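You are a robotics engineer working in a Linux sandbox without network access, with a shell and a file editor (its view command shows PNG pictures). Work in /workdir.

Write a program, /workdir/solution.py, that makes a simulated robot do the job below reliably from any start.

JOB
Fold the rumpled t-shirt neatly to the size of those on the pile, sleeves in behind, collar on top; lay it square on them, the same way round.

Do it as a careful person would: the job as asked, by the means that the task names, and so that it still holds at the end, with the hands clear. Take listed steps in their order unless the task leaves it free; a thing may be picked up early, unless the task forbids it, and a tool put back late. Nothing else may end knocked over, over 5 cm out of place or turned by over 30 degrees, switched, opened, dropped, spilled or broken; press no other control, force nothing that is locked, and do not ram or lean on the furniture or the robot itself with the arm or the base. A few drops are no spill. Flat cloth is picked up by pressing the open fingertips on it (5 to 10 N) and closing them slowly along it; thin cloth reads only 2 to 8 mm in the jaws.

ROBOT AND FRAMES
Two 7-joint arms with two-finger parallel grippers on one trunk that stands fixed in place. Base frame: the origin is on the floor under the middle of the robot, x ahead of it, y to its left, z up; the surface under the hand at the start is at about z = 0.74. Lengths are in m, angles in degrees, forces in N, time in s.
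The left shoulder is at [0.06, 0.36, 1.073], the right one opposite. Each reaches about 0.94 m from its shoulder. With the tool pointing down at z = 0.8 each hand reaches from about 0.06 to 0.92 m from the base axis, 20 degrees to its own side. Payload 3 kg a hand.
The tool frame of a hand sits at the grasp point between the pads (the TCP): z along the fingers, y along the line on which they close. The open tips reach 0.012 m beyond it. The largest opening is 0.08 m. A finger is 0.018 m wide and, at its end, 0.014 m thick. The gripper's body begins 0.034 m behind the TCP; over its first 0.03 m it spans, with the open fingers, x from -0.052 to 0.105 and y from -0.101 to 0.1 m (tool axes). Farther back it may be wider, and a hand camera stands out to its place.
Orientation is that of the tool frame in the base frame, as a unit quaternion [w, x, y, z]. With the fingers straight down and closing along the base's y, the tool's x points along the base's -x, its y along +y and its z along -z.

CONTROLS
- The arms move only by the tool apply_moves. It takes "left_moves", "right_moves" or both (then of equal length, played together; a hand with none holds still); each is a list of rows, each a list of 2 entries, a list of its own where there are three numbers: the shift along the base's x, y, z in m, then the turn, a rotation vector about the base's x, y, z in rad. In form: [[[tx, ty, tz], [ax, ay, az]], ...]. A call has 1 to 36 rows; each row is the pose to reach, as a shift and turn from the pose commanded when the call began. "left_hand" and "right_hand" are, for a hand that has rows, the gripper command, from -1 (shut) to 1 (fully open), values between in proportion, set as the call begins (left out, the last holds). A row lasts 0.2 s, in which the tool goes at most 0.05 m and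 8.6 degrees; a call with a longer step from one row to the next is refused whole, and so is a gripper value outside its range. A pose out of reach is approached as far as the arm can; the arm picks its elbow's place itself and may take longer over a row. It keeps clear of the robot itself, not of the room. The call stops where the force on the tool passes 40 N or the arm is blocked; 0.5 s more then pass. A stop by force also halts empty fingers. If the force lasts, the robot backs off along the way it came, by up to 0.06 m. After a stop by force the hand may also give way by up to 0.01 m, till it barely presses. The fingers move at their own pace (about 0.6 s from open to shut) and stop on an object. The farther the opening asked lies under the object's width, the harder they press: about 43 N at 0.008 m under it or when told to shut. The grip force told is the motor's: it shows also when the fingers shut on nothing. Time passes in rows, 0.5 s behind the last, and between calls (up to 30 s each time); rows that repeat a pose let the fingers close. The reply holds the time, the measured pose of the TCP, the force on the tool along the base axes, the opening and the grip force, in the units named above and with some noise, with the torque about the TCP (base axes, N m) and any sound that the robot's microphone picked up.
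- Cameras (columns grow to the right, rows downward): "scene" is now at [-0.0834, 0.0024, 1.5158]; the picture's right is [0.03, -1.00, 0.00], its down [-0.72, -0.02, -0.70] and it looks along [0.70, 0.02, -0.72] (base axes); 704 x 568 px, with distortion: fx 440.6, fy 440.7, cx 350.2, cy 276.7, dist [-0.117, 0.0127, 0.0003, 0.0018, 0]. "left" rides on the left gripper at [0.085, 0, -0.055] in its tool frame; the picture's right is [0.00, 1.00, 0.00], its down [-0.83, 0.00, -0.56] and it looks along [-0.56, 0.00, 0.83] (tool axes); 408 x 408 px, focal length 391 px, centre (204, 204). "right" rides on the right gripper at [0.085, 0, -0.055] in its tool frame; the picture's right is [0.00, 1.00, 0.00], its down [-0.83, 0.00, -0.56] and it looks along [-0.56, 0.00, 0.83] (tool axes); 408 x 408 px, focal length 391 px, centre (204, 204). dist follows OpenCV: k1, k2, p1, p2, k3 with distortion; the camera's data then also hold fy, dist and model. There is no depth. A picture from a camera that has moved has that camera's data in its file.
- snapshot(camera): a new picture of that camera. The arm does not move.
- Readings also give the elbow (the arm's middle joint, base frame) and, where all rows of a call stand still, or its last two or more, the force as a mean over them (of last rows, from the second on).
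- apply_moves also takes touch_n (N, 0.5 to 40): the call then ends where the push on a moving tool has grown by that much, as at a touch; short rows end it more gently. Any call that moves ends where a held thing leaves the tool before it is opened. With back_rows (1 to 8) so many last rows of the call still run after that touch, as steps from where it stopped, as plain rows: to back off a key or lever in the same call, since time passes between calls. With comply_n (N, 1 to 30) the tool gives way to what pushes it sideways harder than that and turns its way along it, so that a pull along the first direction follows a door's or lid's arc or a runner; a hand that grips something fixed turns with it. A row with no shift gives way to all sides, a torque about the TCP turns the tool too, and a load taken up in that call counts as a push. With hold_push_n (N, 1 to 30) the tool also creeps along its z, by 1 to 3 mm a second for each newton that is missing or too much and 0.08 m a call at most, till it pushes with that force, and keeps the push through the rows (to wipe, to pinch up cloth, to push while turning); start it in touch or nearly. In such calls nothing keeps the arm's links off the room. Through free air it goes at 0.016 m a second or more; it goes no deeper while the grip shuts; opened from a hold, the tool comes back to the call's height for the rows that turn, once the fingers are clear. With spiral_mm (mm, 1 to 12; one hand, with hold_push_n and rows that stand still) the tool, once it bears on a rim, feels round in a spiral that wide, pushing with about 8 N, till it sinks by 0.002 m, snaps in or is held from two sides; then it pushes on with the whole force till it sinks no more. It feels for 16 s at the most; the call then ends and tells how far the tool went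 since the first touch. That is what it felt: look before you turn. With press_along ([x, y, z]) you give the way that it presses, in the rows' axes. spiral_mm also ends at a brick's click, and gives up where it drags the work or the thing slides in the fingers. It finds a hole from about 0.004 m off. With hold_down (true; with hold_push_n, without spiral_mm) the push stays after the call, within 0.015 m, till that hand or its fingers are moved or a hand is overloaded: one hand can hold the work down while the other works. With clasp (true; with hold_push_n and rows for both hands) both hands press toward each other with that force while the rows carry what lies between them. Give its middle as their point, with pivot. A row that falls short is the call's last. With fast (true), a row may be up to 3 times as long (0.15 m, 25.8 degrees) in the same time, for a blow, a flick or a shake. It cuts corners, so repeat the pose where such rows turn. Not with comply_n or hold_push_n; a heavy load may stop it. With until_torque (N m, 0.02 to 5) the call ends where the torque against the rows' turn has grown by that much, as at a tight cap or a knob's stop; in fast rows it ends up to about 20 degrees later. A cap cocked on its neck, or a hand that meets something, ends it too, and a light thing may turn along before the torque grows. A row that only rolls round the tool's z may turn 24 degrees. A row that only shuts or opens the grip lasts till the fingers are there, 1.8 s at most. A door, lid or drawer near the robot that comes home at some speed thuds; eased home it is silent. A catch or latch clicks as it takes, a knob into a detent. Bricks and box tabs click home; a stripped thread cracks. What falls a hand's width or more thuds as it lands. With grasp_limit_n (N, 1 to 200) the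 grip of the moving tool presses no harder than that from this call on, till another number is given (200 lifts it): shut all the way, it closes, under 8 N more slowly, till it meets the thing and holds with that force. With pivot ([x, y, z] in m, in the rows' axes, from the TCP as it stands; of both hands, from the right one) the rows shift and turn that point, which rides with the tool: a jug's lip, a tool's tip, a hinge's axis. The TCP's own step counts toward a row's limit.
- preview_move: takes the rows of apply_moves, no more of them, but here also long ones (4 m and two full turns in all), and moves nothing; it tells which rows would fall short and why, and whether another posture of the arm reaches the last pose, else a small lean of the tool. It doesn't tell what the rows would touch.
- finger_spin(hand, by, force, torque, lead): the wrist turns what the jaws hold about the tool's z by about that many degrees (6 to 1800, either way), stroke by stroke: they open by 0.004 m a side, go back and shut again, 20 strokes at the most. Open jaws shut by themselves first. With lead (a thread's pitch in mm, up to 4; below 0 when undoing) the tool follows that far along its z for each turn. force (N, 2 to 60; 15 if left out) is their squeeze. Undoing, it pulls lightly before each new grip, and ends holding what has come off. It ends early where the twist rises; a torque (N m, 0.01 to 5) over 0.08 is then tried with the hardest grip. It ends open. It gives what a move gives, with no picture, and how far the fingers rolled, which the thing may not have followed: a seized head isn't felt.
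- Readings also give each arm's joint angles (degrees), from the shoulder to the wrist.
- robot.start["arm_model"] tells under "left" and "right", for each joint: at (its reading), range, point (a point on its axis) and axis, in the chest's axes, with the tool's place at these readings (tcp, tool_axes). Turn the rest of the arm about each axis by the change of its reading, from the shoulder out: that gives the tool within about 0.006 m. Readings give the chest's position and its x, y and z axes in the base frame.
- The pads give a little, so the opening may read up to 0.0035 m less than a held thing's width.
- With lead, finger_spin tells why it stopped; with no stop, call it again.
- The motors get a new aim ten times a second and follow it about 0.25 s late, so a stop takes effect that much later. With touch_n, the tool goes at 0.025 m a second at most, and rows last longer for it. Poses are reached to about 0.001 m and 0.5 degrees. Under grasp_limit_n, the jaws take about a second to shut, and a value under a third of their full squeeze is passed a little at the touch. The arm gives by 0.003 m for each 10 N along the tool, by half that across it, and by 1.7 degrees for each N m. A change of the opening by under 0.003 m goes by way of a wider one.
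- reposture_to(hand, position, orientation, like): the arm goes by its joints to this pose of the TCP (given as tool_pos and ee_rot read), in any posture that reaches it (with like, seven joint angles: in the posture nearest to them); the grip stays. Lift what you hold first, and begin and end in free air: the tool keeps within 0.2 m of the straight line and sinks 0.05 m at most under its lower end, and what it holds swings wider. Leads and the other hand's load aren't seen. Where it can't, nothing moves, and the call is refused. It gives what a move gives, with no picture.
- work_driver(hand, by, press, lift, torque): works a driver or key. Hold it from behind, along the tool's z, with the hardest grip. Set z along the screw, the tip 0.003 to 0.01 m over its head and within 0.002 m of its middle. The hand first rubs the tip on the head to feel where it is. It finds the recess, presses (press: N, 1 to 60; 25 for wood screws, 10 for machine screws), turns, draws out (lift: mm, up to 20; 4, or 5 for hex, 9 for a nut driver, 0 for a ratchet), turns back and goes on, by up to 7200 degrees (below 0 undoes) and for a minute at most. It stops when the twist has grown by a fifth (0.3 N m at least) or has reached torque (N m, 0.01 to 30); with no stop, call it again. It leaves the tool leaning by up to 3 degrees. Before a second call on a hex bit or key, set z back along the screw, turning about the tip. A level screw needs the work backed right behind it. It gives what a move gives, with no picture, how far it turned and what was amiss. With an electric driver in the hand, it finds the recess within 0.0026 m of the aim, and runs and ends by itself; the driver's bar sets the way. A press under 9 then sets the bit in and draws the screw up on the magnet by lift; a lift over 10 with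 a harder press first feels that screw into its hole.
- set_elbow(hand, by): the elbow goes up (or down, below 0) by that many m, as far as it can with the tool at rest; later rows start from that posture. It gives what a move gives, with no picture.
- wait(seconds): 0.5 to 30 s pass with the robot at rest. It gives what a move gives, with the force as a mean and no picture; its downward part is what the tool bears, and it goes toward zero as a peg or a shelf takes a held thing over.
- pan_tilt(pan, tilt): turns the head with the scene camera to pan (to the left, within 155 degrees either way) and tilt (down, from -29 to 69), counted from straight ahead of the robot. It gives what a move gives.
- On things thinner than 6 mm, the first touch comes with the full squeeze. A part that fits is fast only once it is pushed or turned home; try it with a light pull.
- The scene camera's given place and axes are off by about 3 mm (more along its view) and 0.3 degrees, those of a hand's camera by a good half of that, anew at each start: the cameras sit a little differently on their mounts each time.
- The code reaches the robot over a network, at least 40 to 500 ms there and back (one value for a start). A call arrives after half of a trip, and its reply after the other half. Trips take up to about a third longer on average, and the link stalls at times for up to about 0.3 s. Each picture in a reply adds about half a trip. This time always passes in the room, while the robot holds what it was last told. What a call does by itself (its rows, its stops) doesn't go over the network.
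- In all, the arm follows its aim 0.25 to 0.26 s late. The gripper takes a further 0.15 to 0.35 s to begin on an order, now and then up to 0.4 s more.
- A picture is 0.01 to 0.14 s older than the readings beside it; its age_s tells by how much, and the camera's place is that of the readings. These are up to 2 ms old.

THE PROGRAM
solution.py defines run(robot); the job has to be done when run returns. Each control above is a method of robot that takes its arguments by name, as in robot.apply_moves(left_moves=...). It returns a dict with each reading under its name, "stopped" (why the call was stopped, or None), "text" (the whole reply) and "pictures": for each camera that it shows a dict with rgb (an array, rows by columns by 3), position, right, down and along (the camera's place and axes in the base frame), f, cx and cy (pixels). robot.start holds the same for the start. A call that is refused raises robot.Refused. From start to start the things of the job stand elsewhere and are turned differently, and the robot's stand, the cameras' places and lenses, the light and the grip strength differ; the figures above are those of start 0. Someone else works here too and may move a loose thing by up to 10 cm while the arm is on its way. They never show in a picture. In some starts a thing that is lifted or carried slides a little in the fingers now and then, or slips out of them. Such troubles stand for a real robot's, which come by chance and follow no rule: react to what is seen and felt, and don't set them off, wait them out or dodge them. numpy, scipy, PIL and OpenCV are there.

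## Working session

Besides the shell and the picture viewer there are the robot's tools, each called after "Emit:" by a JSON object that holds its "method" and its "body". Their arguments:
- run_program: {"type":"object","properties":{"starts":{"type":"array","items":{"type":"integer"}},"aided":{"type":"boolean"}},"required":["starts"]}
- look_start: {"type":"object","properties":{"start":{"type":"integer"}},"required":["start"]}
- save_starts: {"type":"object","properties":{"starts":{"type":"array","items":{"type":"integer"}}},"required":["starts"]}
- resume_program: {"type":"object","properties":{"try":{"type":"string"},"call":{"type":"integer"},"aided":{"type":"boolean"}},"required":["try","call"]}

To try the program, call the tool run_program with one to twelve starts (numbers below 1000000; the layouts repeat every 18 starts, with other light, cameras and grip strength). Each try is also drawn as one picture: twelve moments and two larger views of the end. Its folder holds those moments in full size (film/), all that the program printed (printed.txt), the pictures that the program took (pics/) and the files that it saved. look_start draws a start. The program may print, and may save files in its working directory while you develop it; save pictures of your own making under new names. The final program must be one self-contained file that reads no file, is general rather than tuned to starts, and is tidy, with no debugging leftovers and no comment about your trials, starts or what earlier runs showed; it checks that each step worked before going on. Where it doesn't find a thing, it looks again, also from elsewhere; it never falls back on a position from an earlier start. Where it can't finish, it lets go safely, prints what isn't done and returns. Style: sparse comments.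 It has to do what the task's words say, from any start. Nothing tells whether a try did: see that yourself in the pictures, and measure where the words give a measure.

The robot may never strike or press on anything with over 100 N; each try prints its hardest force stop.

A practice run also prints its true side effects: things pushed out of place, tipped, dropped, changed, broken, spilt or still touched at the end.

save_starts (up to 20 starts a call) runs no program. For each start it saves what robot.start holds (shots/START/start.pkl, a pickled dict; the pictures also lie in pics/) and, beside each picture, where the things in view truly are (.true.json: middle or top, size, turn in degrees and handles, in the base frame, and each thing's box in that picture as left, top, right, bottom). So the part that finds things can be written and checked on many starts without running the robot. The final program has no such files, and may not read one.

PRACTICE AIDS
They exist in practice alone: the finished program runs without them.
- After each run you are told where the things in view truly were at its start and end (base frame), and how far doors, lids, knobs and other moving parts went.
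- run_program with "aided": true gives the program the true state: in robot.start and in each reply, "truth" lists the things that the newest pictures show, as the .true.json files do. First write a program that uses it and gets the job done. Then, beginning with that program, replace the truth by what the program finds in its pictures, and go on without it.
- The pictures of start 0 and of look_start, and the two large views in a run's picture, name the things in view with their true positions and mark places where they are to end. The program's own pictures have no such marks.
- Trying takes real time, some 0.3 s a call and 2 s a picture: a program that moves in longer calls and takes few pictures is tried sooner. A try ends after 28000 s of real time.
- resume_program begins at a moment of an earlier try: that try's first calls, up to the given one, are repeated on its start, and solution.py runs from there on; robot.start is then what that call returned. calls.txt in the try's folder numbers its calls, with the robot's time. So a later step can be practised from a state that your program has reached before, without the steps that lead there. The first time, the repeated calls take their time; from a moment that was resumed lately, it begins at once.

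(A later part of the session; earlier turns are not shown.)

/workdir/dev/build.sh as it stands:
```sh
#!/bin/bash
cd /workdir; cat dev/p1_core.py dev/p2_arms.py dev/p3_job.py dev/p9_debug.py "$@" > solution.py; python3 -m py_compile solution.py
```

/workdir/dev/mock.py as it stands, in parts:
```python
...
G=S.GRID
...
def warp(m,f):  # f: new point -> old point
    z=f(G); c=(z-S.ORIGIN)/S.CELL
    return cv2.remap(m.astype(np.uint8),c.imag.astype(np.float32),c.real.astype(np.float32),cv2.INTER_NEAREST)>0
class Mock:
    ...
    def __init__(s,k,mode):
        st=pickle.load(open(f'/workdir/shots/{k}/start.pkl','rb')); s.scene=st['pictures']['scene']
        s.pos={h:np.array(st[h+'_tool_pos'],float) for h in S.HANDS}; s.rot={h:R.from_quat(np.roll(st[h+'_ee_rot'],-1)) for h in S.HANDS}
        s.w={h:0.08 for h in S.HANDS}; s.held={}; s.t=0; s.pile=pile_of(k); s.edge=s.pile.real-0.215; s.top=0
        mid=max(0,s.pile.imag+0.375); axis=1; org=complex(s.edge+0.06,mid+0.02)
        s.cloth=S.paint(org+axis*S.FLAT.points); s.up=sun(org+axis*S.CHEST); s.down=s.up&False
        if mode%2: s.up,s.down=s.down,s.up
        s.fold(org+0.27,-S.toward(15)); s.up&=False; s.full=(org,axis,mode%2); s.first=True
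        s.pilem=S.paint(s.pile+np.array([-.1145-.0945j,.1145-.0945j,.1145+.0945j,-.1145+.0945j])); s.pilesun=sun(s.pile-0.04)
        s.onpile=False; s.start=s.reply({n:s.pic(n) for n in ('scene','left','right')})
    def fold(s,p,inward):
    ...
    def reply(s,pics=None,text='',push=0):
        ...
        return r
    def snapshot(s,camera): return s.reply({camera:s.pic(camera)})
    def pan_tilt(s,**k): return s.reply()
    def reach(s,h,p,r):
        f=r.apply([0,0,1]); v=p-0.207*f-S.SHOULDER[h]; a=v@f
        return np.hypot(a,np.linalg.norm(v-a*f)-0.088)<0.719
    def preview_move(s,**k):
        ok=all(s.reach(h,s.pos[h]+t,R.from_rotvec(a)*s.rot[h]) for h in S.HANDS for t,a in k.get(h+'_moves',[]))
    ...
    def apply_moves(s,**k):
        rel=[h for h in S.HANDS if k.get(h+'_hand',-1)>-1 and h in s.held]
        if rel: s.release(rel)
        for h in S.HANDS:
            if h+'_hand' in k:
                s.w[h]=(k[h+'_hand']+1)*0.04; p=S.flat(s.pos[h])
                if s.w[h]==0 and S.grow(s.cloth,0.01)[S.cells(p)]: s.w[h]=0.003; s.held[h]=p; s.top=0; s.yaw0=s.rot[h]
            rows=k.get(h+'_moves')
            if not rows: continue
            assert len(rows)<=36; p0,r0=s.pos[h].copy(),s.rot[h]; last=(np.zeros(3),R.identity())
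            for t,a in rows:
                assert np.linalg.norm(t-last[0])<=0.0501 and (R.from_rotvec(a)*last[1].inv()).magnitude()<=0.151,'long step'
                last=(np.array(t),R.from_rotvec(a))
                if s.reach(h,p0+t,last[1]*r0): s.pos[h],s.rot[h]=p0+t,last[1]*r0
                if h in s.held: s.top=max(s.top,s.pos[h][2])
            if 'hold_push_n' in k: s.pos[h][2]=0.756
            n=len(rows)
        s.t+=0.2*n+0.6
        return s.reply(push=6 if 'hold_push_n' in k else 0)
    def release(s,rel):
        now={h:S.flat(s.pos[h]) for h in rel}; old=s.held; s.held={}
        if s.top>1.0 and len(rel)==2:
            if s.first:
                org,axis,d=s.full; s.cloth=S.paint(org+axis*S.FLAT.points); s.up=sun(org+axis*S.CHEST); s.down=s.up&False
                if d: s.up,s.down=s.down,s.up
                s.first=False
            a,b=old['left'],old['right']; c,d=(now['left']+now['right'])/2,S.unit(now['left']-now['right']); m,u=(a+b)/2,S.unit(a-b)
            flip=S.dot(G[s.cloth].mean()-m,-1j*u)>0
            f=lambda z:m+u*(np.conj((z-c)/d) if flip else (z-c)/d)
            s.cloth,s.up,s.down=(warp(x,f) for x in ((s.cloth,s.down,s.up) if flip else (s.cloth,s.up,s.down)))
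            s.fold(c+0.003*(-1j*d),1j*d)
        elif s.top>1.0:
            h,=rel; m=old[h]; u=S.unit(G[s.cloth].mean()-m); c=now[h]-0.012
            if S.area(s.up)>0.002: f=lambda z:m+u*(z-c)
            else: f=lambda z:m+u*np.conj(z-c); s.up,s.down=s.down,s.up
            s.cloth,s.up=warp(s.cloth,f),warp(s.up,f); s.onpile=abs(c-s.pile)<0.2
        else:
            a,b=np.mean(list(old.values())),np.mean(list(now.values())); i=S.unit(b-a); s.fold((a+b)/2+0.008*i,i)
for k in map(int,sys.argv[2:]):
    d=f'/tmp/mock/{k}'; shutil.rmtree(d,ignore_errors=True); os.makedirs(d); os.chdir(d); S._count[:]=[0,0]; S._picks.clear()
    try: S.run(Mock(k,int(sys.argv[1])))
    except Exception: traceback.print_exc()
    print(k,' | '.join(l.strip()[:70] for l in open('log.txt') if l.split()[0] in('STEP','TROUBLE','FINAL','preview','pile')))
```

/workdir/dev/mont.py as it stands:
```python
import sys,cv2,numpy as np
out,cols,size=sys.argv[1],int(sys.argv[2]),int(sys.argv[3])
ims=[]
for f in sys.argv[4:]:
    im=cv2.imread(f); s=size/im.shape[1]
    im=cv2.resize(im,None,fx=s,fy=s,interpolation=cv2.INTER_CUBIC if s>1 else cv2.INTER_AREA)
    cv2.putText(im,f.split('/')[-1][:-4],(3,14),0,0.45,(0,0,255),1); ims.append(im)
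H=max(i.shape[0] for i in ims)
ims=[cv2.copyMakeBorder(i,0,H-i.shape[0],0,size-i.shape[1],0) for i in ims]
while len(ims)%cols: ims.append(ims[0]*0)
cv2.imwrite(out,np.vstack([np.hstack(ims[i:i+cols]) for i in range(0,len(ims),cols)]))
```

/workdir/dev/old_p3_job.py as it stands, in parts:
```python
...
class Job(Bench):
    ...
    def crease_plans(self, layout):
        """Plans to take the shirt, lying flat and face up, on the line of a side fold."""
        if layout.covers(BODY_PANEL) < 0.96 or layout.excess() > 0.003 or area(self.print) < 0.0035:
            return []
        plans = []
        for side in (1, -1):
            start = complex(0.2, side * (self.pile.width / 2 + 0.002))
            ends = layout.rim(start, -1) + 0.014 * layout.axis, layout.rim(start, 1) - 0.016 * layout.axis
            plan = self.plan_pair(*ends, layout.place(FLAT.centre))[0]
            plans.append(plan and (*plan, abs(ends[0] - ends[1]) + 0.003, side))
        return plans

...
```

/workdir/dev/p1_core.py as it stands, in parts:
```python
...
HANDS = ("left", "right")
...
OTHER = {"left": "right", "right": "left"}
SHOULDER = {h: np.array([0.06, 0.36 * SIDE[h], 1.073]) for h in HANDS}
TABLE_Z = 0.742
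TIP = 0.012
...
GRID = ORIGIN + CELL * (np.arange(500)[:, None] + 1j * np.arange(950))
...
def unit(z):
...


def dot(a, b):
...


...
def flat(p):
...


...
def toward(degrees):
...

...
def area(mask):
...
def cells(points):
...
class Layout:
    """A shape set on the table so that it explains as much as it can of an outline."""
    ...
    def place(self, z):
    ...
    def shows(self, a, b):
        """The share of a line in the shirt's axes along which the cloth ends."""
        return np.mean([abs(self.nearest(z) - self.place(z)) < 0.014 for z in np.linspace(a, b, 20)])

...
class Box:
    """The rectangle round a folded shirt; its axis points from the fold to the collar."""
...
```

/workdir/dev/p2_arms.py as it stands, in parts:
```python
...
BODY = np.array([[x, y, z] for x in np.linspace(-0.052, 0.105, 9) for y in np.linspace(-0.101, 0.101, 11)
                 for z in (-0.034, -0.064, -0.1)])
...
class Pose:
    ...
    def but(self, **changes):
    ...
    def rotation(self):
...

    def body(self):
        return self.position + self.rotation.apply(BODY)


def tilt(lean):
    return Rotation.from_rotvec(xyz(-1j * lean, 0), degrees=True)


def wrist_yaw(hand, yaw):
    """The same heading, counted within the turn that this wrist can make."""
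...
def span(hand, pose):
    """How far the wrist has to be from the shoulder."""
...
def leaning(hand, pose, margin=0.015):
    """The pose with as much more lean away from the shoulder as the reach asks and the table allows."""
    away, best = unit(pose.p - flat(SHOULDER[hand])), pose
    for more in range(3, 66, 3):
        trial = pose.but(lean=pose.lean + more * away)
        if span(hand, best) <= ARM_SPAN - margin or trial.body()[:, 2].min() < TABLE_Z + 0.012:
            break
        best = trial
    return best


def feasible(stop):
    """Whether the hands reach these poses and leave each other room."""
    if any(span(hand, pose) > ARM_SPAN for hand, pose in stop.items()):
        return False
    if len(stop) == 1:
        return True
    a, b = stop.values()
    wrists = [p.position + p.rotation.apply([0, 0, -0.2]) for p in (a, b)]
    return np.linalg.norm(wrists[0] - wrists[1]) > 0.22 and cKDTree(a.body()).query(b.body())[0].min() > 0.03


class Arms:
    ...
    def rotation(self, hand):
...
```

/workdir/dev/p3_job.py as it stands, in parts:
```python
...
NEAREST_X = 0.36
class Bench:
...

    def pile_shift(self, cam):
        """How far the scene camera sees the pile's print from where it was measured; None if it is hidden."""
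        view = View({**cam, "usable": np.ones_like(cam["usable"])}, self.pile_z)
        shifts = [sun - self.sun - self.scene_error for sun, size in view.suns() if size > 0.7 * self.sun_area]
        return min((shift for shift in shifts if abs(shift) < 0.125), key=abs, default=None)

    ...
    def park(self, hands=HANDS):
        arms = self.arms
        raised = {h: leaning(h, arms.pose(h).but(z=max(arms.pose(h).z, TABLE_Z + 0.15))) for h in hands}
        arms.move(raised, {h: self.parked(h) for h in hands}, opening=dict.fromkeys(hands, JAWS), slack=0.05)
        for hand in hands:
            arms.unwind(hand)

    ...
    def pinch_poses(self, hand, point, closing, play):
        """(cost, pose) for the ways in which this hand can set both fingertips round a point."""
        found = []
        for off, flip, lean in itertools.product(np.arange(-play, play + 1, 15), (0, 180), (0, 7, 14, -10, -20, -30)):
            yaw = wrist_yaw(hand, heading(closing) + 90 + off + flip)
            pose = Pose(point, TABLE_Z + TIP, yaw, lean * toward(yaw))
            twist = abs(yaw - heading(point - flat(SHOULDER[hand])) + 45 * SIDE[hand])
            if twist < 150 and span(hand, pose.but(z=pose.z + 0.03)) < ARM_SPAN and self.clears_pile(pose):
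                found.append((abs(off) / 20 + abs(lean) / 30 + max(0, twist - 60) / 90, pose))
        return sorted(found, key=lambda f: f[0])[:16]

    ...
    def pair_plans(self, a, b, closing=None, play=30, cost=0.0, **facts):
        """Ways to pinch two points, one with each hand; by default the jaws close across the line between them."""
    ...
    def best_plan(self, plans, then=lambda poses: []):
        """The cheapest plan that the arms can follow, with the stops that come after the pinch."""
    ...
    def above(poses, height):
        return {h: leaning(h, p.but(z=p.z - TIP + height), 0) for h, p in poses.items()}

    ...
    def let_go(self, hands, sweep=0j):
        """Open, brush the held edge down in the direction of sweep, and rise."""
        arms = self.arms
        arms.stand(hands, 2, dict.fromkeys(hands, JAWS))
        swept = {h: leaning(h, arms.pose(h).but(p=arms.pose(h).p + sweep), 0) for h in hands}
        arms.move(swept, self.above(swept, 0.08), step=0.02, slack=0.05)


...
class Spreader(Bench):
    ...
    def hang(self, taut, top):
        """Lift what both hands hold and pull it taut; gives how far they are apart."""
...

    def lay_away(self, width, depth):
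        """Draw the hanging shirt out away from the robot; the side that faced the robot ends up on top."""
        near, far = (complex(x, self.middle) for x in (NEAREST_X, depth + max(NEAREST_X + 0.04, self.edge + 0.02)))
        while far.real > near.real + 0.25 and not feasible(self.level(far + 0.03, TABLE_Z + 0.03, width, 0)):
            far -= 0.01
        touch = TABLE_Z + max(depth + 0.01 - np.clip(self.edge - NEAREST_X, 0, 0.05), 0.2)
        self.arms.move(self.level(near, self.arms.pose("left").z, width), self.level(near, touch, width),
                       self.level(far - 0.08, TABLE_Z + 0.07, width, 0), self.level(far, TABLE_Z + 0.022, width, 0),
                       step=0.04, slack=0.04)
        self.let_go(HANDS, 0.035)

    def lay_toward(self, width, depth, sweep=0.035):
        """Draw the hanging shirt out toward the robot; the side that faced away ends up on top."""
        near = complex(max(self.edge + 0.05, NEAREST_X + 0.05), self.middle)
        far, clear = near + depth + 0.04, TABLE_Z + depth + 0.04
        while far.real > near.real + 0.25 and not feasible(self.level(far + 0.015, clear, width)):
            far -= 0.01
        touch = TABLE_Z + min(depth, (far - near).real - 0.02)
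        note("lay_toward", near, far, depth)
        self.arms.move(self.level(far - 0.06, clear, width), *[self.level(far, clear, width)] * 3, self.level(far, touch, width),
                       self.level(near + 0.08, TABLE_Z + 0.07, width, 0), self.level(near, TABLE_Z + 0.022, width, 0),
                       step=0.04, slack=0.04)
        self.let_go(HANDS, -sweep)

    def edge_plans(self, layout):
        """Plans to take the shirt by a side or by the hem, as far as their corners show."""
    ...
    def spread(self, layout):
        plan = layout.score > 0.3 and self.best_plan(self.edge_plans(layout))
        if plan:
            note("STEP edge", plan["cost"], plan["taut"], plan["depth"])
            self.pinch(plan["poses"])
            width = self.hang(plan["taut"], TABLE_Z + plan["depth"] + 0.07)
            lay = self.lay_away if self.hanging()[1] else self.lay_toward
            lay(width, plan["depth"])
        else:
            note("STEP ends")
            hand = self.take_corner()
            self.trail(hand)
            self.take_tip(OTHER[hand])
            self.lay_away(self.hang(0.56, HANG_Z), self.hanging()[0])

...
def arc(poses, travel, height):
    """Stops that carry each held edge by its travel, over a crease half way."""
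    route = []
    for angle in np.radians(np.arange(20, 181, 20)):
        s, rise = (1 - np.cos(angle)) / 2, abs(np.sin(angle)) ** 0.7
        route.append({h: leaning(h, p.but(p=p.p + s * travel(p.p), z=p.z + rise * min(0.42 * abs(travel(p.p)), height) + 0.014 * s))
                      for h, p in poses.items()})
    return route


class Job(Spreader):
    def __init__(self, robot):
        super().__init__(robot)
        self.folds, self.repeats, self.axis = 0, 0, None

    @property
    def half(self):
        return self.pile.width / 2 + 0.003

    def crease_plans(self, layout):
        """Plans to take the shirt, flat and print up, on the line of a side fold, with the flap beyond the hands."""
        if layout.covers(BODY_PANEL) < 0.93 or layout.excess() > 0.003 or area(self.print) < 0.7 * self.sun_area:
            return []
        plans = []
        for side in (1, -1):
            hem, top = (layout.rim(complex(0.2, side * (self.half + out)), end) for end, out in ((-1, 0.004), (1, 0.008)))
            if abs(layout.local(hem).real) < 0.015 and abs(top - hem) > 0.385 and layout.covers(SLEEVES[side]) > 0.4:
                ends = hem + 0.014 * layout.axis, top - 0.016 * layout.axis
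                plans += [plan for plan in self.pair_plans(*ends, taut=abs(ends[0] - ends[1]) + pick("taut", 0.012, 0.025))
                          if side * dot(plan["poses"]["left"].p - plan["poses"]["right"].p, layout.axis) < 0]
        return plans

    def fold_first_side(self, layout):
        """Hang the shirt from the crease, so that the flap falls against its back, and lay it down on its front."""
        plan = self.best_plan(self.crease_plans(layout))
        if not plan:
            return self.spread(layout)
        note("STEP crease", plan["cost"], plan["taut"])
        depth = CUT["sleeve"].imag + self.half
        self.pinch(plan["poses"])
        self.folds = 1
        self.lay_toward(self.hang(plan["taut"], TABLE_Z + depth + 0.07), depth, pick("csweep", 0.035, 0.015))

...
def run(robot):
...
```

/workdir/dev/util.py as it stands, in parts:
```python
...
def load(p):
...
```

```bash
cd /workdir && python3 - <<'EOF'
s=open('dev/mock.py').read()
old=s[s.index("            flip=S.dot(G[s.cloth]"):s.index("        elif s.top>1.0:")]
new='''            D=1 if c.real>s.xtop else -1
            flip=(S.dot(G[s.cloth].mean()-m,-1j*u)>0)==(D>0)
            f=lambda z:m+u*(np.conj((z-c)/d) if flip else (z-c)/d)
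            s.cloth,s.up,s.down=(warp(x,f) for x in ((s.cloth,s.down,s.up) if flip else (s.cloth,s.up,s.down)))
            s.fold(c+0.003*(-1j*d*D),1j*d*D)
'''
s=s.replace(old,new)
s=s.replace("if h in s.held: s.top=max(s.top,s.pos[h][2])","if h in s.held:\n                    s.top=max(s.top,s.pos[h][2])\n                    if s.pos[h][2]>0.93: s.xtop=s.pos[h][0]")
s=s.replace("    def pan_tilt(s,**k): return s.reply()","""    def pan_tilt(s,**k): return s.reply()
    def hanging(s):
        if s.first: return 0.27,True
        a,b=s.held['left'],s.held['right']; beyond=S.dot(G[s.cloth].mean()-a,-1j*(a-b))>0
        return 0.45,(S.area(s.up)>0.002)!=beyond""")
s=s.replace("s.fold((a+b)/2+0.008*i,i)","s.fold((a+b)/2+(0.024 if abs(i.real)>0.7 else 0.009)*i,i)")
s=s.replace("    try: S.run(Mock(k,int(sys.argv[1])))","    m=Mock(k,int(sys.argv[1])); S.Job.hanging=lambda j:m.hanging()\n    try: S.run(m)")
s=s.replace("l.strip()[:70] for l in open('log.txt') if l.split()[0] in('STEP','TROUBLE','FINAL','preview','pile')","l.strip()[:110] for l in open('log.txt') if l.split()[0] in('STEP','TROUBLE','FINAL','preview','lay_toward')")
s=s.replace("s.up,s.down=s.down,s.up\n        s.fold(org+0.27","s.up,s.down=s.down,s.up\n        s.fold(org+0.27")
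open('dev/mock.py','w').write(s)
EOF
(python3 dev/mock.py 0 0 5 6 17 > /tmp/o1 2>&1 &  python3 dev/mock.py 1 11 9 3 8 > /tmp/o2 2>&1; wait); cat /tmp/o1 /tmp/o2
```

```text
0 STEP edge 1.297 0.305 0.45 | STEP edge 1.874 0.31 0.45 | lay_toward (0.448+0.056j) (0.908+0.056j) 0.45 | STEP crease 0.024 0.389 | lay_toward (0.448+0.056j) (0.827+0.056j) 0.339 | STEP turn 1 0.018 [[left,(0.705+0.242j),-90.062,-0j],[right,(0.764-0.064j),89.938,0j]] | STEP turn 2 2.807 [[left,(0.626+0.25j),-179.826,(-7-0.021j)],[right,(0.461+0.249j),180.174,(20+0.061j)]] | FINAL 0.014 (0.001-0.009j) (-0.003+0.001j) 0.196 0.23 0.581 0.0 0.994 0.023
5 STEP edge 3.067 0.305 0.45 | STEP edge 1.273 0.313 0.45 | lay_toward (0.498+0.106j) (0.898+0.106j) 0.45 | STEP edge 1.182 0.313 0.45 | lay_toward (0.498+0.106j) (0.898+0.106j) 0.45 | STEP edge 1.552 0.307 0.45 | lay_toward (0.498+0.106j) (0.898+0.106j) 0.45 | STEP crease 2.548 0.397 | lay_toward (0.498+0.106j) (0.877+0.106j) 0.339 | STEP turn 1 1.226 [[left,(0.749+0.294j),-90.135,-0j],[right,(0.793-0.032j),74.865,(3.655+13.514j)]] | STEP turn 2 2.88 [[left,(0.676+0.306j),-179.79,(-7-0.026j)],[right,(0.509+0.305j),180.21,(20+0.073j)]] | FINAL 0.015 (0.005-0.01j) (-0.003+0.001j) 0.197 0.23 0.667 0.0 0.993 0.022
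6 STEP ends | STEP edge 1.307 0.299 0.45 | STEP edge 1.758 0.266 0.45 | STEP edge 0.884 0.299 0.45 | STEP edge 1.929 0.268 0.45 | STEP edge 1.437 0.303 0.45 | STEP edge 2.208 0.269 0.45 | STEP edge 1.928 0.297 0.45 | STEP edge 2.645 0.269 0.45 | STEP edge 2.299 0.294 0.45 | STEP edge 4.242 0.297 0.45 | lay_toward (0.41+0.054j) (0.9+0.054j) 0.45
17 STEP edge 1.423 0.304 0.45 | STEP crease 0.025 0.401 | lay_toward (0.41+0.354j) (0.788+0.354j) 0.338 | TROUBLE the next fold is out of reach | TROUBLE the next fold is out of reach | TROUBLE the next fold is out of reach | STEP ends | STEP ends | TROUBLE the trailing tip is out of reach | STEP ends | TROUBLE the trailing tip is out of reach | STEP ends | TROUBLE the trailing tip is out of reach | STEP ends | TROUBLE the trailing tip is out of reach | STEP ends | TROUBLE the trailing tip is out of reach | STEP ends | TROUBLE the trailing tip is out of reach
11 STEP edge 1.529 0.308 0.45 | STEP crease 0.024 0.398 | lay_toward (0.448-0.096j) (0.826-0.096j) 0.338 | STEP turn 1 0.031 [[left,(0.705+0.092j),-89.771,0j],[right,(0.78-0.201j),90.229,(-0+0j)]] | STEP turn 2 2.304 [[left,(0.459+0.102j),0.393,(7+0.048j)],[right,(0.624+0.103j),180.393,(-14-0.096j)]] | FINAL 0.015 (0.003-0.006j) (-0.004+0j) 0.196 0.23 0.301 0.0 0.997 0.023
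9 STEP edge 1.331 0.306 0.45 | STEP crease 0.024 0.398 | lay_toward (0.498+0.006j) (0.877+0.006j) 0.339 | STEP turn 1 1.998 [[left,(0.757+0.194j),-89.77,0j],[right,(0.832-0.099j),60.23,(6.951+12.152j)]] | STEP turn 2 10.028 [[left,(0.593+0.195j),0.241,0j]] | FINAL 0.015 (-0.002-0.006j) (-0.004+0.001j) 0.196 0.23 -0.207 0.0 0.993 0.023
3 STEP edge 1.43 0.303 0.45 | STEP crease 0.024 0.4 | lay_toward (0.41+0.156j) (0.789+0.156j) 0.339 | STEP turn 1 0.498 [[left,(0.668+0.344j),-89.773,0j],[right,(0.744+0.051j),90.227,(-0.055+14j)]] | STEP turn 2 2.666 [[left,(0.588+0.348j),0.235,(-20-0.082j)],[right,(0.421+0.349j),0.235,(14+0.057j)]] | FINAL 0.015 (0.001-0.007j) (-0.003+0j) 0.197 0.23 0.602 0.0 0.998 0.024
8 STEP edge 1.467 0.308 0.45 | STEP crease 0.025 0.385 | lay_toward (0.41-0.046j) (0.788-0.046j) 0.338 | STEP turn 1 0.031 [[left,(0.667+0.14j),-89.916,0j],[right,(0.742-0.152j),90.084,(-0+0j)]] | STEP turn 2 2.226 [[left,(0.424+0.146j),0.216,(7+0.026j)],[right,(0.587+0.147j),180.216,(-14-0.053j)]] | FINAL 0.014 (0.001-0.007j) (-0.003+0j) 0.195 0.23 0.565 0.0 0.999 0.023
```

```bash
cd /workdir && python3 - <<'EOF'
s=open('dev/p3_job.py').read()
s=s.replace('''    def pile_shift(self, cam):''','''    @property
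    def near_line(self):
        """Where a shirt drawn toward the robot may end so that its far side stays in reach; None if nowhere."""
        farthest = SHOULDER["left"][0] + np.sqrt(max(0.8 ** 2 - (abs(self.middle) + 0.17) ** 2, 0)) - 0.35
        x = min(max(self.edge + 0.035, NEAREST_X + 0.05), farthest)
        return x if x > max(self.edge, NEAREST_X + 0.03) else None

    def pile_shift(self, cam):''')
s=s.replace("near = complex(max(self.edge + 0.05, NEAREST_X + 0.05), self.middle)\n        far, clear","near = complex(self.near_line, self.middle)\n        far, clear")
s=s.replace("lay = self.lay_away if self.hanging()[1] else self.lay_toward","lay = self.lay_toward if self.near_line and not self.hanging()[1] else self.lay_away")
s=s.replace("def lay_away(self, width, depth):","def lay_away(self, width, depth, sweep=0.035):").replace("        self.let_go(HANDS, 0.035)","        self.let_go(HANDS, sweep)")
s=s.replace('''on the line of a side fold, with the flap beyond the hands."""''','''on the line of a side fold."""''')
s=s.replace("""        plans = []
        for side in (1, -1):
            hem, top =""","""        plans, flap_beyond = [], bool(self.near_line)
        for side in (1, -1):
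            hem, top =""")
s=s.replace("""if side * dot(plan["poses"]["left"].p - plan["poses"]["right"].p, layout.axis) < 0]""","""if (side * dot(plan["poses"]["left"].p - plan["poses"]["right"].p, layout.axis) < 0) == flap_beyond]""")
s=s.replace("""        self.lay_toward(self.hang(plan["taut"], TABLE_Z + depth + 0.07)""","""        lay = self.lay_toward if self.near_line else self.lay_away
        lay(self.hang(plan["taut"], TABLE_Z + depth + 0.07)""")
open('dev/p3_job.py','w').write(s)
EOF
dev/build.sh; grep -E "^layout" /tmp/mock/6/log.txt | head -5;  python3 dev/mont.py /tmp/m.png 5 300 $(ls /tmp/mock/6/*survey.png | head -5)
```

```text
layout 0.709 0.616 0.675 0.002 0.0
layout 0.836 0.679 0.734 0.001 0.0
layout 0.803 0.677 0.733 0.001 0.0
layout 0.829 0.681 0.735 0.0 0.0
layout 0.8 0.677 0.734 0.0 0.0
```

View /tmp/m.png

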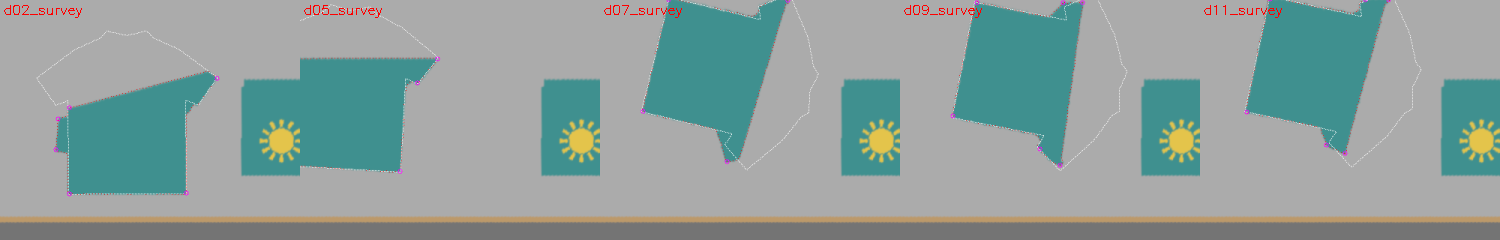

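```bash
cd /workdir && cat > dev/offline.py <<'EOF'
import sys,glob,os,re,numpy as np,cv2,time
sys.path.insert(0,'/workdir'); import solution as S
files=[os.path.abspath(f) for f in sys.argv[1:]]
os.makedirs('/tmp/off',exist_ok=True); os.chdir('/tmp/off'); os.system('rm -f *')
tiles=[]
for f in files:
    d=np.load(f); j=S.Job.__new__(S.Job)
    l=[x for x in open(os.path.dirname(f)+'/log.txt') if x.startswith('pile ')][0].split()
    j.pile=S.Box.__new__(S.Box); c=complex(l[2]); j.pile.axis=1+0j; j.pile.width,j.pile.length=0.175,0.216; j.pile.fold=c-0.108; j.pile_z=0.776
    j.edge=float(d['edge']); j.middle=c.imag+0.38; j.shirt=d['shirt']; j.print=d['print']; j.sun_area=0.005
    class A:
        can=staticmethod(lambda *a:True)
    j.arms=A; t=time.time()
    L=S.Layout(j.shirt); kind='crease'; plan=j.best_plan(j.crease_plans(L))
    if not plan: kind='edge'; plan=L.score>0.3 and j.best_plan(j.edge_plans(L))
    im=np.full(S.GRID.shape+(3,),200,np.uint8); im[j.shirt]=(120,120,40); im[j.print]=(0,200,255); im[S.cells(L.place(L.shape.line.points))]=(0,0,0)
    if plan:
        for h,p in plan['poses'].items():
            i,k=S.cells(p.p); q=S.cells(p.p+0.025*1j*S.toward(p.yaw)); r=S.cells(p.p-0.025*1j*S.toward(p.yaw))
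            cv2.line(im,(int(q[1]),int(q[0])),(int(r[1]),int(r[0])),(0,0,255) if h=='left' else (255,0,0),4)
    i,k=S.cells(complex(j.edge,j.middle)); im[i]=0
    im=im[i-20:i+320,k-180:k+180][::-1,::-1].copy()
    cv2.putText(im,f"{f.split('start')[1][:-11]} {L.score:.2f} {kind if plan else 'ends'} {plan['cost'] if plan else 0:.1f}",(3,20),0,0.75,(0,0,160),2)
    tiles.append(cv2.resize(im,(225,212),interpolation=cv2.INTER_AREA))
while len(tiles)%8: tiles.append(tiles[0]*0)
cv2.imwrite('/tmp/m.png',np.vstack([np.hstack(tiles[i:i+8]) for i in range(0,len(tiles),8)]))
EOF
python3 dev/offline.py $(ls runs/013_start*/*survey.npz | grep -v d02_)
```

```text
(no output)
```

View /tmp/m.png

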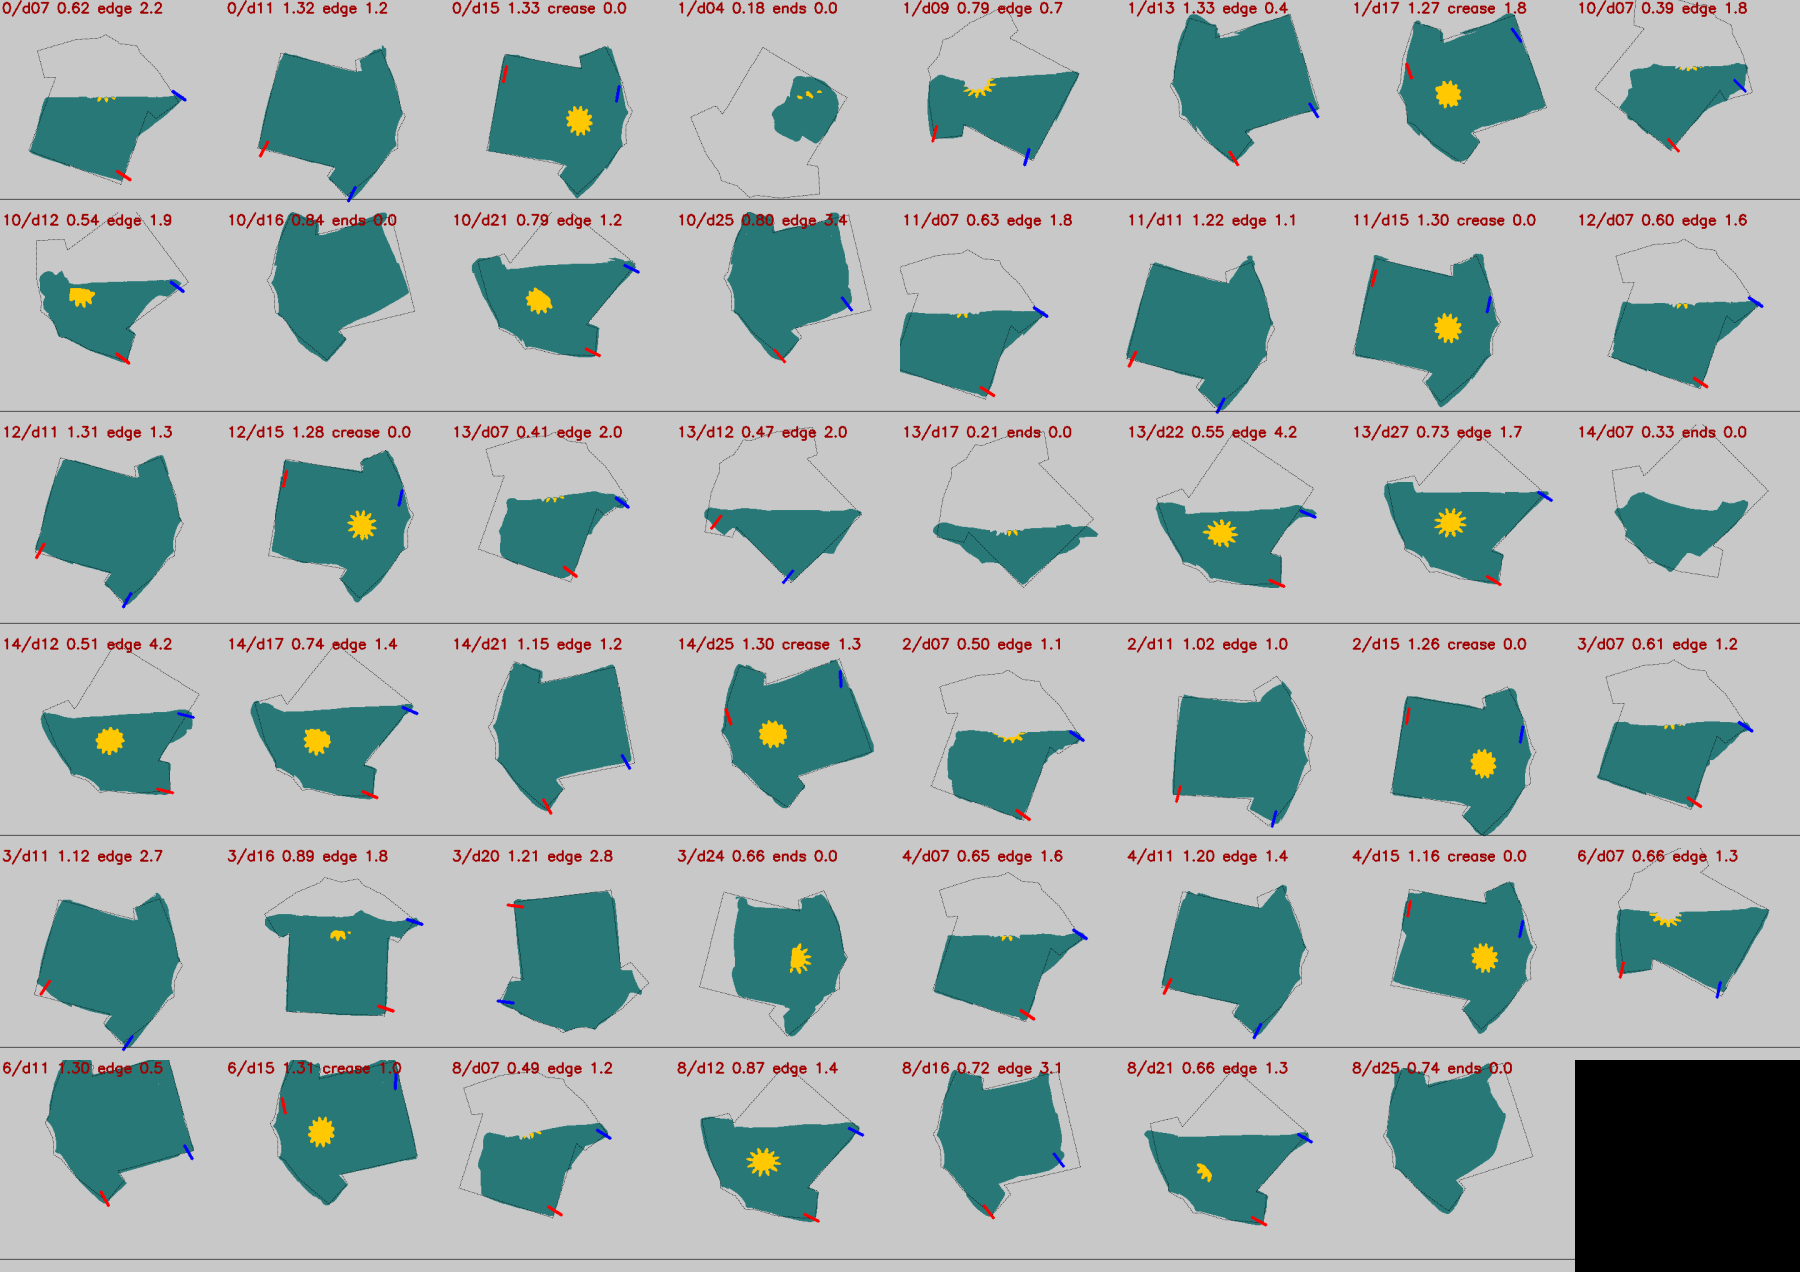

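```bash
cd /workdir && sed -i 's/abs(self.nearest(z) - self.place(z)) < 0.014/abs(self.nearest(z) - self.place(z)) < 0.02/' dev/p1_core.py && dev/build.sh && (python3 dev/mock.py 1 5 17 > /tmp/o1 2>&1 &  python3 dev/mock.py 1 9 16 > /tmp/o2 2>&1; wait); cat /tmp/o1 /tmp/o2
```

```text
5 STEP edge 3.067 0.305 0.45 | STEP crease 0.025 0.385 | lay_toward (0.461+0.106j) (0.84+0.106j) 0.339 | STEP turn 1 1.999 [[left,(0.718+0.292j),-89.775,0j],[right,(0.795-0j),60.225,(6.952+12.152j)]] | STEP turn 2 2.596 [[left,(0.638+0.307j),0.421,(-19.999-0.147j)],[right,(0.471+0.304j),0.421,(14+0.103j)]] | FINAL 0.015 (0.005-0.008j) (-0.003+0j) 0.198 0.229 0.362 0.0 0.999 0.023
17 STEP edge 1.423 0.304 0.45 | STEP edge 2.059 0.312 0.45 | STEP edge 1.781 0.314 0.45 | STEP edge 2.188 0.305 0.45 | STEP edge 2.739 0.305 0.45 | STEP edge 3.903 0.298 0.45 | STEP edge 4.408 0.296 0.45 | STEP edge 5.283 0.362 0.45 | STEP edge 4.216 0.353 0.45 | STEP ends | STEP ends
9 STEP edge 1.331 0.306 0.45 | STEP crease 0.024 0.398 | lay_toward (0.483+0.006j) (0.862+0.006j) 0.339 | STEP turn 1 1.25 [[left,(0.74+0.194j),-89.755,0j],[right,(0.817-0.097j),75.245,(3.566+13.538j)]] | STEP turn 2 10.034 [[left,(0.578+0.195j),0.404,0j]] | FINAL 0.015 (-0.002-0.007j) (-0.004+0j) 0.198 0.23 0.104 0.0 0.992 0.024
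16 STEP edge 1.357 0.305 0.45 | STEP crease 0.025 0.399 | lay_toward (0.41+0.156j) (0.789+0.156j) 0.339 | STEP turn 1 0.501 [[left,(0.666+0.342j),-89.735,0j],[right,(0.745+0.05j),90.265,(-0.065+14j)]] | STEP turn 2 2.663 [[left,(0.589+0.354j),0.328,(-20-0.114j)],[right,(0.424+0.354j),0.328,(14+0.08j)]] | FINAL 0.015 (0.004-0.007j) (-0.003+0.001j) 0.197 0.23 0.762 0.0 0.999 0.023
```

```bash
cd /workdir && grep -E "^layout" /tmp/mock/17/log.txt | head -3;  python3 dev/mont.py /tmp/m.png 4 400 $(ls /tmp/mock/17/*survey.png | head -4); cat > /tmp/c.py <<'EOF'
import sys,numpy as np,itertools
sys.path.insert(0,'/workdir'); import solution as S
j=S.Job.__new__(S.Job); j.pile=S.Box.__new__(S.Box); j.pile.axis=1+0j; j.pile.width,j.pile.length=0.175,0.216; j.pile.fold=0.555-0.38j; j.pile_z=0.776; j.edge=0.448
for xf in (0.63,0.645,0.66):
  for y in (0.195,-0.195):
    plans=j.pair_plans(complex(xf,y),complex(xf-0.15,y),1j,15)
    n=0
    for p in sorted(plans,key=lambda p:p['cost']):
        if not S.feasible(p['poses']): continue
        r=S.arc(p['poses'],lambda q:-2j*y,0.1); ok=[S.feasible(s) for s in r]; n+=1
        if all(ok): print(xf,y,'ok',n,round(p['cost'],2),[(h,round(q.p.real,2),round(q.yaw),np.round(q.lean)) for h,q in p['poses'].items()]); break
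    else: print(xf,y,'none',n)
EOF
python3 /tmp/c.py
```

```text
layout 0.713 0.616 0.675 0.002 0.0
layout 1.224 0.903 0.968 0.0 0.0
layout 1.199 0.914 0.98 0.0 0.0
0.63 0.195 none 7
0.63 -0.195 none 2
0.645 0.195 none 7
0.645 -0.195 none 2
0.66 0.195 none 7
0.66 -0.195 none 2
```

View /tmp/m.png

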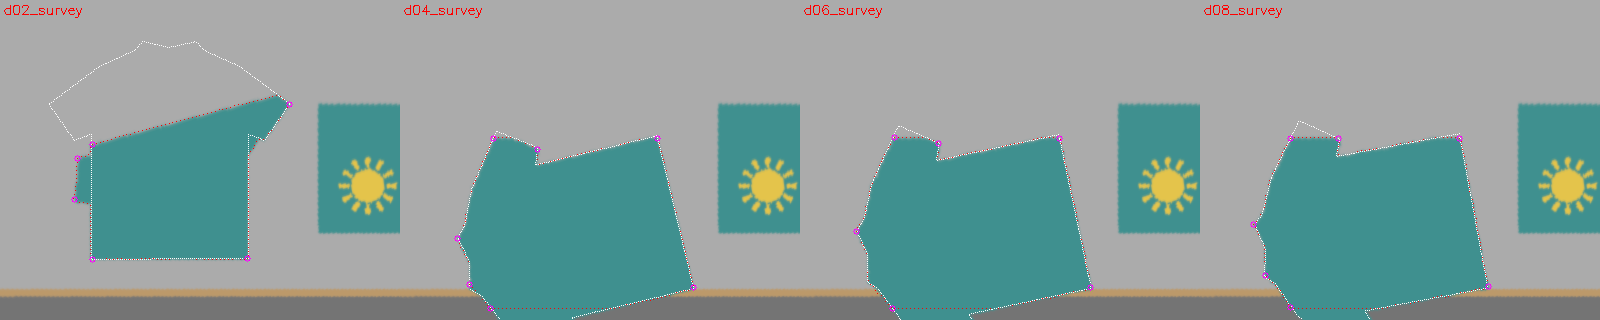

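```bash
cd /workdir && cat >> /tmp/c.py <<'EOF'
plans=j.pair_plans(complex(0.645,0.195),complex(0.495,0.195),1j,15)
for p in sorted(plans,key=lambda p:p['cost']):
    if not S.feasible(p['poses']): continue
    r=S.arc(p['poses'],lambda q:-2j*0.195,0.1)
    print([(h,round(q.p.real,2),round(q.yaw),np.round(q.lean)) for h,q in p['poses'].items()])
    for s in r[3::2]+r[-1:]:
        a,b=s.values(); w=[q.position+q.rotation.apply([0,0,-0.2]) for q in (a,b)]
        print('    ',[round(S.span(h,q),3) for h,q in s.items()],round(np.linalg.norm(w[0]-w[1]),3),round(S.cKDTree(a.body()).query(b.body())[0].min(),3),[np.round(q.lean) for q in (a,b)])
EOF
python3 /tmp/c.py | tail -36 | head -20; python3 dev/mont.py /tmp/m.png 2 704 shots/17/pics/000_scene.png shots/9/pics/000_scene.png
```

```text
0.66 -0.195 none 2
[('left', 0.65, 0, np.complex128(-30+0j)), ('right', 0.49, 0, np.complex128(0j))]
     [0.683, 0.499] 0.251 0.03 [np.complex128(-30+0j), np.complex128(0j)]
     [0.689, 0.42] 0.215 0.012 [np.complex128(-18-9j), np.complex128(0j)]
     [0.69, 0.385] 0.191 0.004 [np.complex128(-8-20j), np.complex128(0j)]
     [0.695, 0.39] 0.188 0.002 [np.complex128(-6-23j), np.complex128(0j)]
[('left', 0.65, 0, np.complex128(-30+0j)), ('right', 0.49, 0, np.complex128(7+0j))]
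     [0.683, 0.481] 0.276 0.034 [np.complex128(-30+0j), np.complex128(7+0j)]
     [0.689, 0.4] 0.239 0.015 [np.complex128(-18-9j), np.complex128(7+0j)]
     [0.69, 0.364] 0.214 0.008 [np.complex128(-8-20j), np.complex128(7+0j)]
     [0.695, 0.371] 0.21 0.004 [np.complex128(-6-23j), np.complex128(7+0j)]
[('left', 0.65, -180, np.complex128(-7-0j)), ('right', 0.49, 0, np.complex128(14+0j))]
     [0.604, 0.465] 0.223 0.061 [np.complex128(-7-0j), np.complex128(14+0j)]
     [0.675, 0.381] 0.223 0.061 [np.complex128(-7-0j), np.complex128(14+0j)]
     [0.689, 0.346] 0.194 0.055 [np.complex128(2-8j), np.complex128(14+0j)]
     [0.686, 0.355] 0.183 0.051 [np.complex128(6-12j), np.complex128(14+0j)]
[('left', 0.65, -180, np.complex128(-14-0j)), ('right', 0.49, 0, np.complex128(7+0j))]
     [0.628, 0.481] 0.223 0.061 [np.complex128(-14-0j), np.complex128(7+0j)]
     [0.685, 0.4] 0.215 0.058 [np.complex128(-12-2j), np.complex128(7+0j)]
     [0.687, 0.364] 0.182 0.052 [np.complex128(-1-12j), np.complex128(7+0j)]
```

View /tmp/m.png

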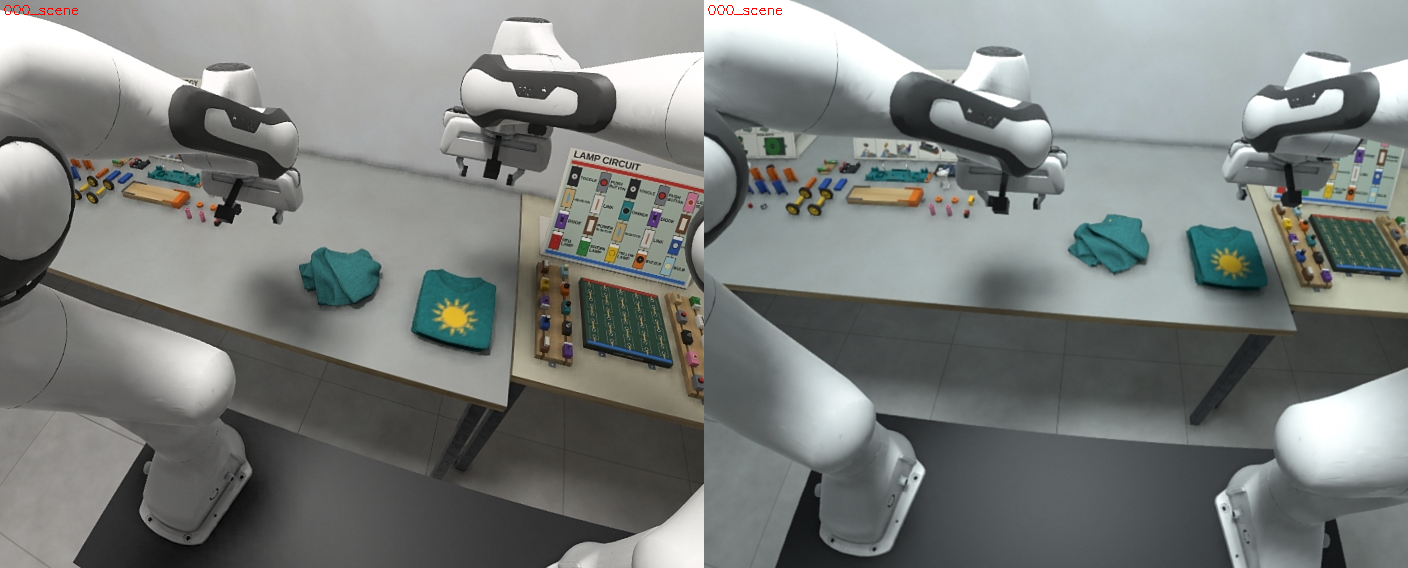

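```bash
cd /workdir && python3 - <<'EOF'
s=open('dev/p2_arms.py').read()
s=s.replace('''    def body(self):
        return self.position + self.rotation.apply(BODY)
''','''    def body(self):
        return self.position + self.rotation.apply(BODY)

    def wrist(self):
        return self.position + self.rotation.apply([0, 0, -0.2])

    def clears_table(self):
        return self.body()[:, 2].min() > TABLE_Z + 0.012
''')
s=s.replace("trial.body()[:, 2].min() < TABLE_Z + 0.012:","not trial.clears_table():")
s=s.replace('''    wrists = [p.position + p.rotation.apply([0, 0, -0.2]) for p in (a, b)]
    return np.linalg.norm(wrists[0] - wrists[1]) > 0.22 and cKDTree(a.body()).query(b.body())[0].min() > 0.03
''','''    return np.linalg.norm(a.wrist() - b.wrist()) > 0.22 and cKDTree(a.body()).query(b.body())[0].min() > 0.025


def spaced(stop):
    """The stop with one wrist leaned away from the other as far as they need."""
    if len(stop) == 2:
        for more, (hand, pose) in itertools.product(range(0, 36, 4), stop.items()):
            trial = {**stop, hand: pose.but(lean=pose.lean + more * unit(flat(stop[OTHER[hand]].wrist() - pose.wrist())))}
            if trial[hand].clears_table() and feasible(trial):
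                return trial
    return stop
''')
open('dev/p2_arms.py','w').write(s)
s=open('dev/p3_job.py').read()
s=s.replace('''        route.append({h: leaning(h, p.but(p=p.p + s * travel(p.p), z=p.z + rise * min(0.42 * abs(travel(p.p)), height) + 0.014 * s))
                      for h, p in poses.items()})''','''        lifts = {h: rise * min(0.42 * abs(travel(p.p)), height) + 0.014 * s for h, p in poses.items()}
        route.append(spaced({h: leaning(h, p.but(p=p.p + s * travel(p.p), z=p.z + lifts[h])) for h, p in poses.items()}))''')
s=s.replace("return {h: leaning(h, p.but(z=p.z - TIP + height), 0) for h, p in poses.items()}","return spaced({h: leaning(h, p.but(z=p.z - TIP + height), 0) for h, p in poses.items()})")
s=s.replace("swept = {h: leaning(h, arms.pose(h).but(p=arms.pose(h).p + sweep), 0) for h in hands}","swept = spaced({h: leaning(h, arms.pose(h).but(p=arms.pose(h).p + sweep), 0) for h in hands})")
s=s.replace("raised = {h: leaning(h, arms.pose(h).but(z=max(arms.pose(h).z, TABLE_Z + 0.15))) for h in hands}","raised = spaced({h: leaning(h, arms.pose(h).but(z=max(arms.pose(h).z, TABLE_Z + 0.15))) for h in hands})")
s=s.replace("return sorted(found, key=lambda f: f[0])[:16]","return sorted(found, key=lambda f: f[0])[:24]")
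open('dev/p3_job.py','w').write(s)
EOF
dev/build.sh; time python3 /tmp/c.py | head -6; (python3 dev/mock.py 1 9 > /tmp/o1 2>&1 &  python3 dev/mock.py 0 8 > /tmp/o2 2>&1; wait); cat /tmp/o1 /tmp/o2
```

```text
0.63 0.195 ok 6 2.9 [('left', 0.63, -180, np.complex128(-0j)), ('right', 0.48, 180, np.complex128(30-0j))]
0.63 -0.195 ok 1 2.9 [('left', 0.48, -180, np.complex128(30+0j)), ('right', 0.63, 180, np.complex128(-0+0j))]
0.645 0.195 ok 7 2.91 [('left', 0.65, -180, np.complex128(-0j)), ('right', 0.49, 180, np.complex128(30-0j))]
0.645 -0.195 ok 1 2.91 [('left', 0.49, -180, np.complex128(30+0j)), ('right', 0.65, 180, np.complex128(-0+0j))]
0.66 0.195 ok 10 3.16 [('left', 0.66, -180, np.complex128(-7-0j)), ('right', 0.51, 180, np.complex128(30-0j))]
0.66 -0.195 none 5
9 STEP edge 1.331 0.306 0.45 | STEP crease 0.024 0.385 | lay_toward (0.483+0.006j) (0.862+0.006j) 0.339 | STEP turn 1 1.25 [[left,(0.74+0.194j),-89.755,0j],[right,(0.817-0.097j),75.245,(3.566+13.538j)]] | STEP turn 2 2.576 [[left,(0.66+0.2j),-179.596,-0j],[right,(0.495+0.198j),180.404,(20+0.141j)]] | FINAL 0.015 (0.002-0.007j) (-0.003+0j) 0.198 0.228 0.167 0.0 0.995 0.023
8 STEP edge 1.467 0.308 0.45 | STEP edge 0.22 0.306 0.45 | STEP crease 0.024 0.387 | lay_toward (0.41-0.046j) (0.788-0.046j) 0.338 | STEP turn 1 0.021 [[left,(0.669+0.141j),-90.005,-0j],[right,(0.732-0.159j),89.995,0j]] | STEP turn 2 2.215 [[left,(0.424+0.152j),0.222,(7+0.027j)],[right,(0.587+0.153j),180.222,(-14-0.054j)]] | FINAL 0.014 (0.005-0.009j) (-0.003+0.001j) 0.195 0.229 0.564 0.0 0.992 0.022
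real	0m4.727s
user	0m4.861s
sys	0m0.067s
```

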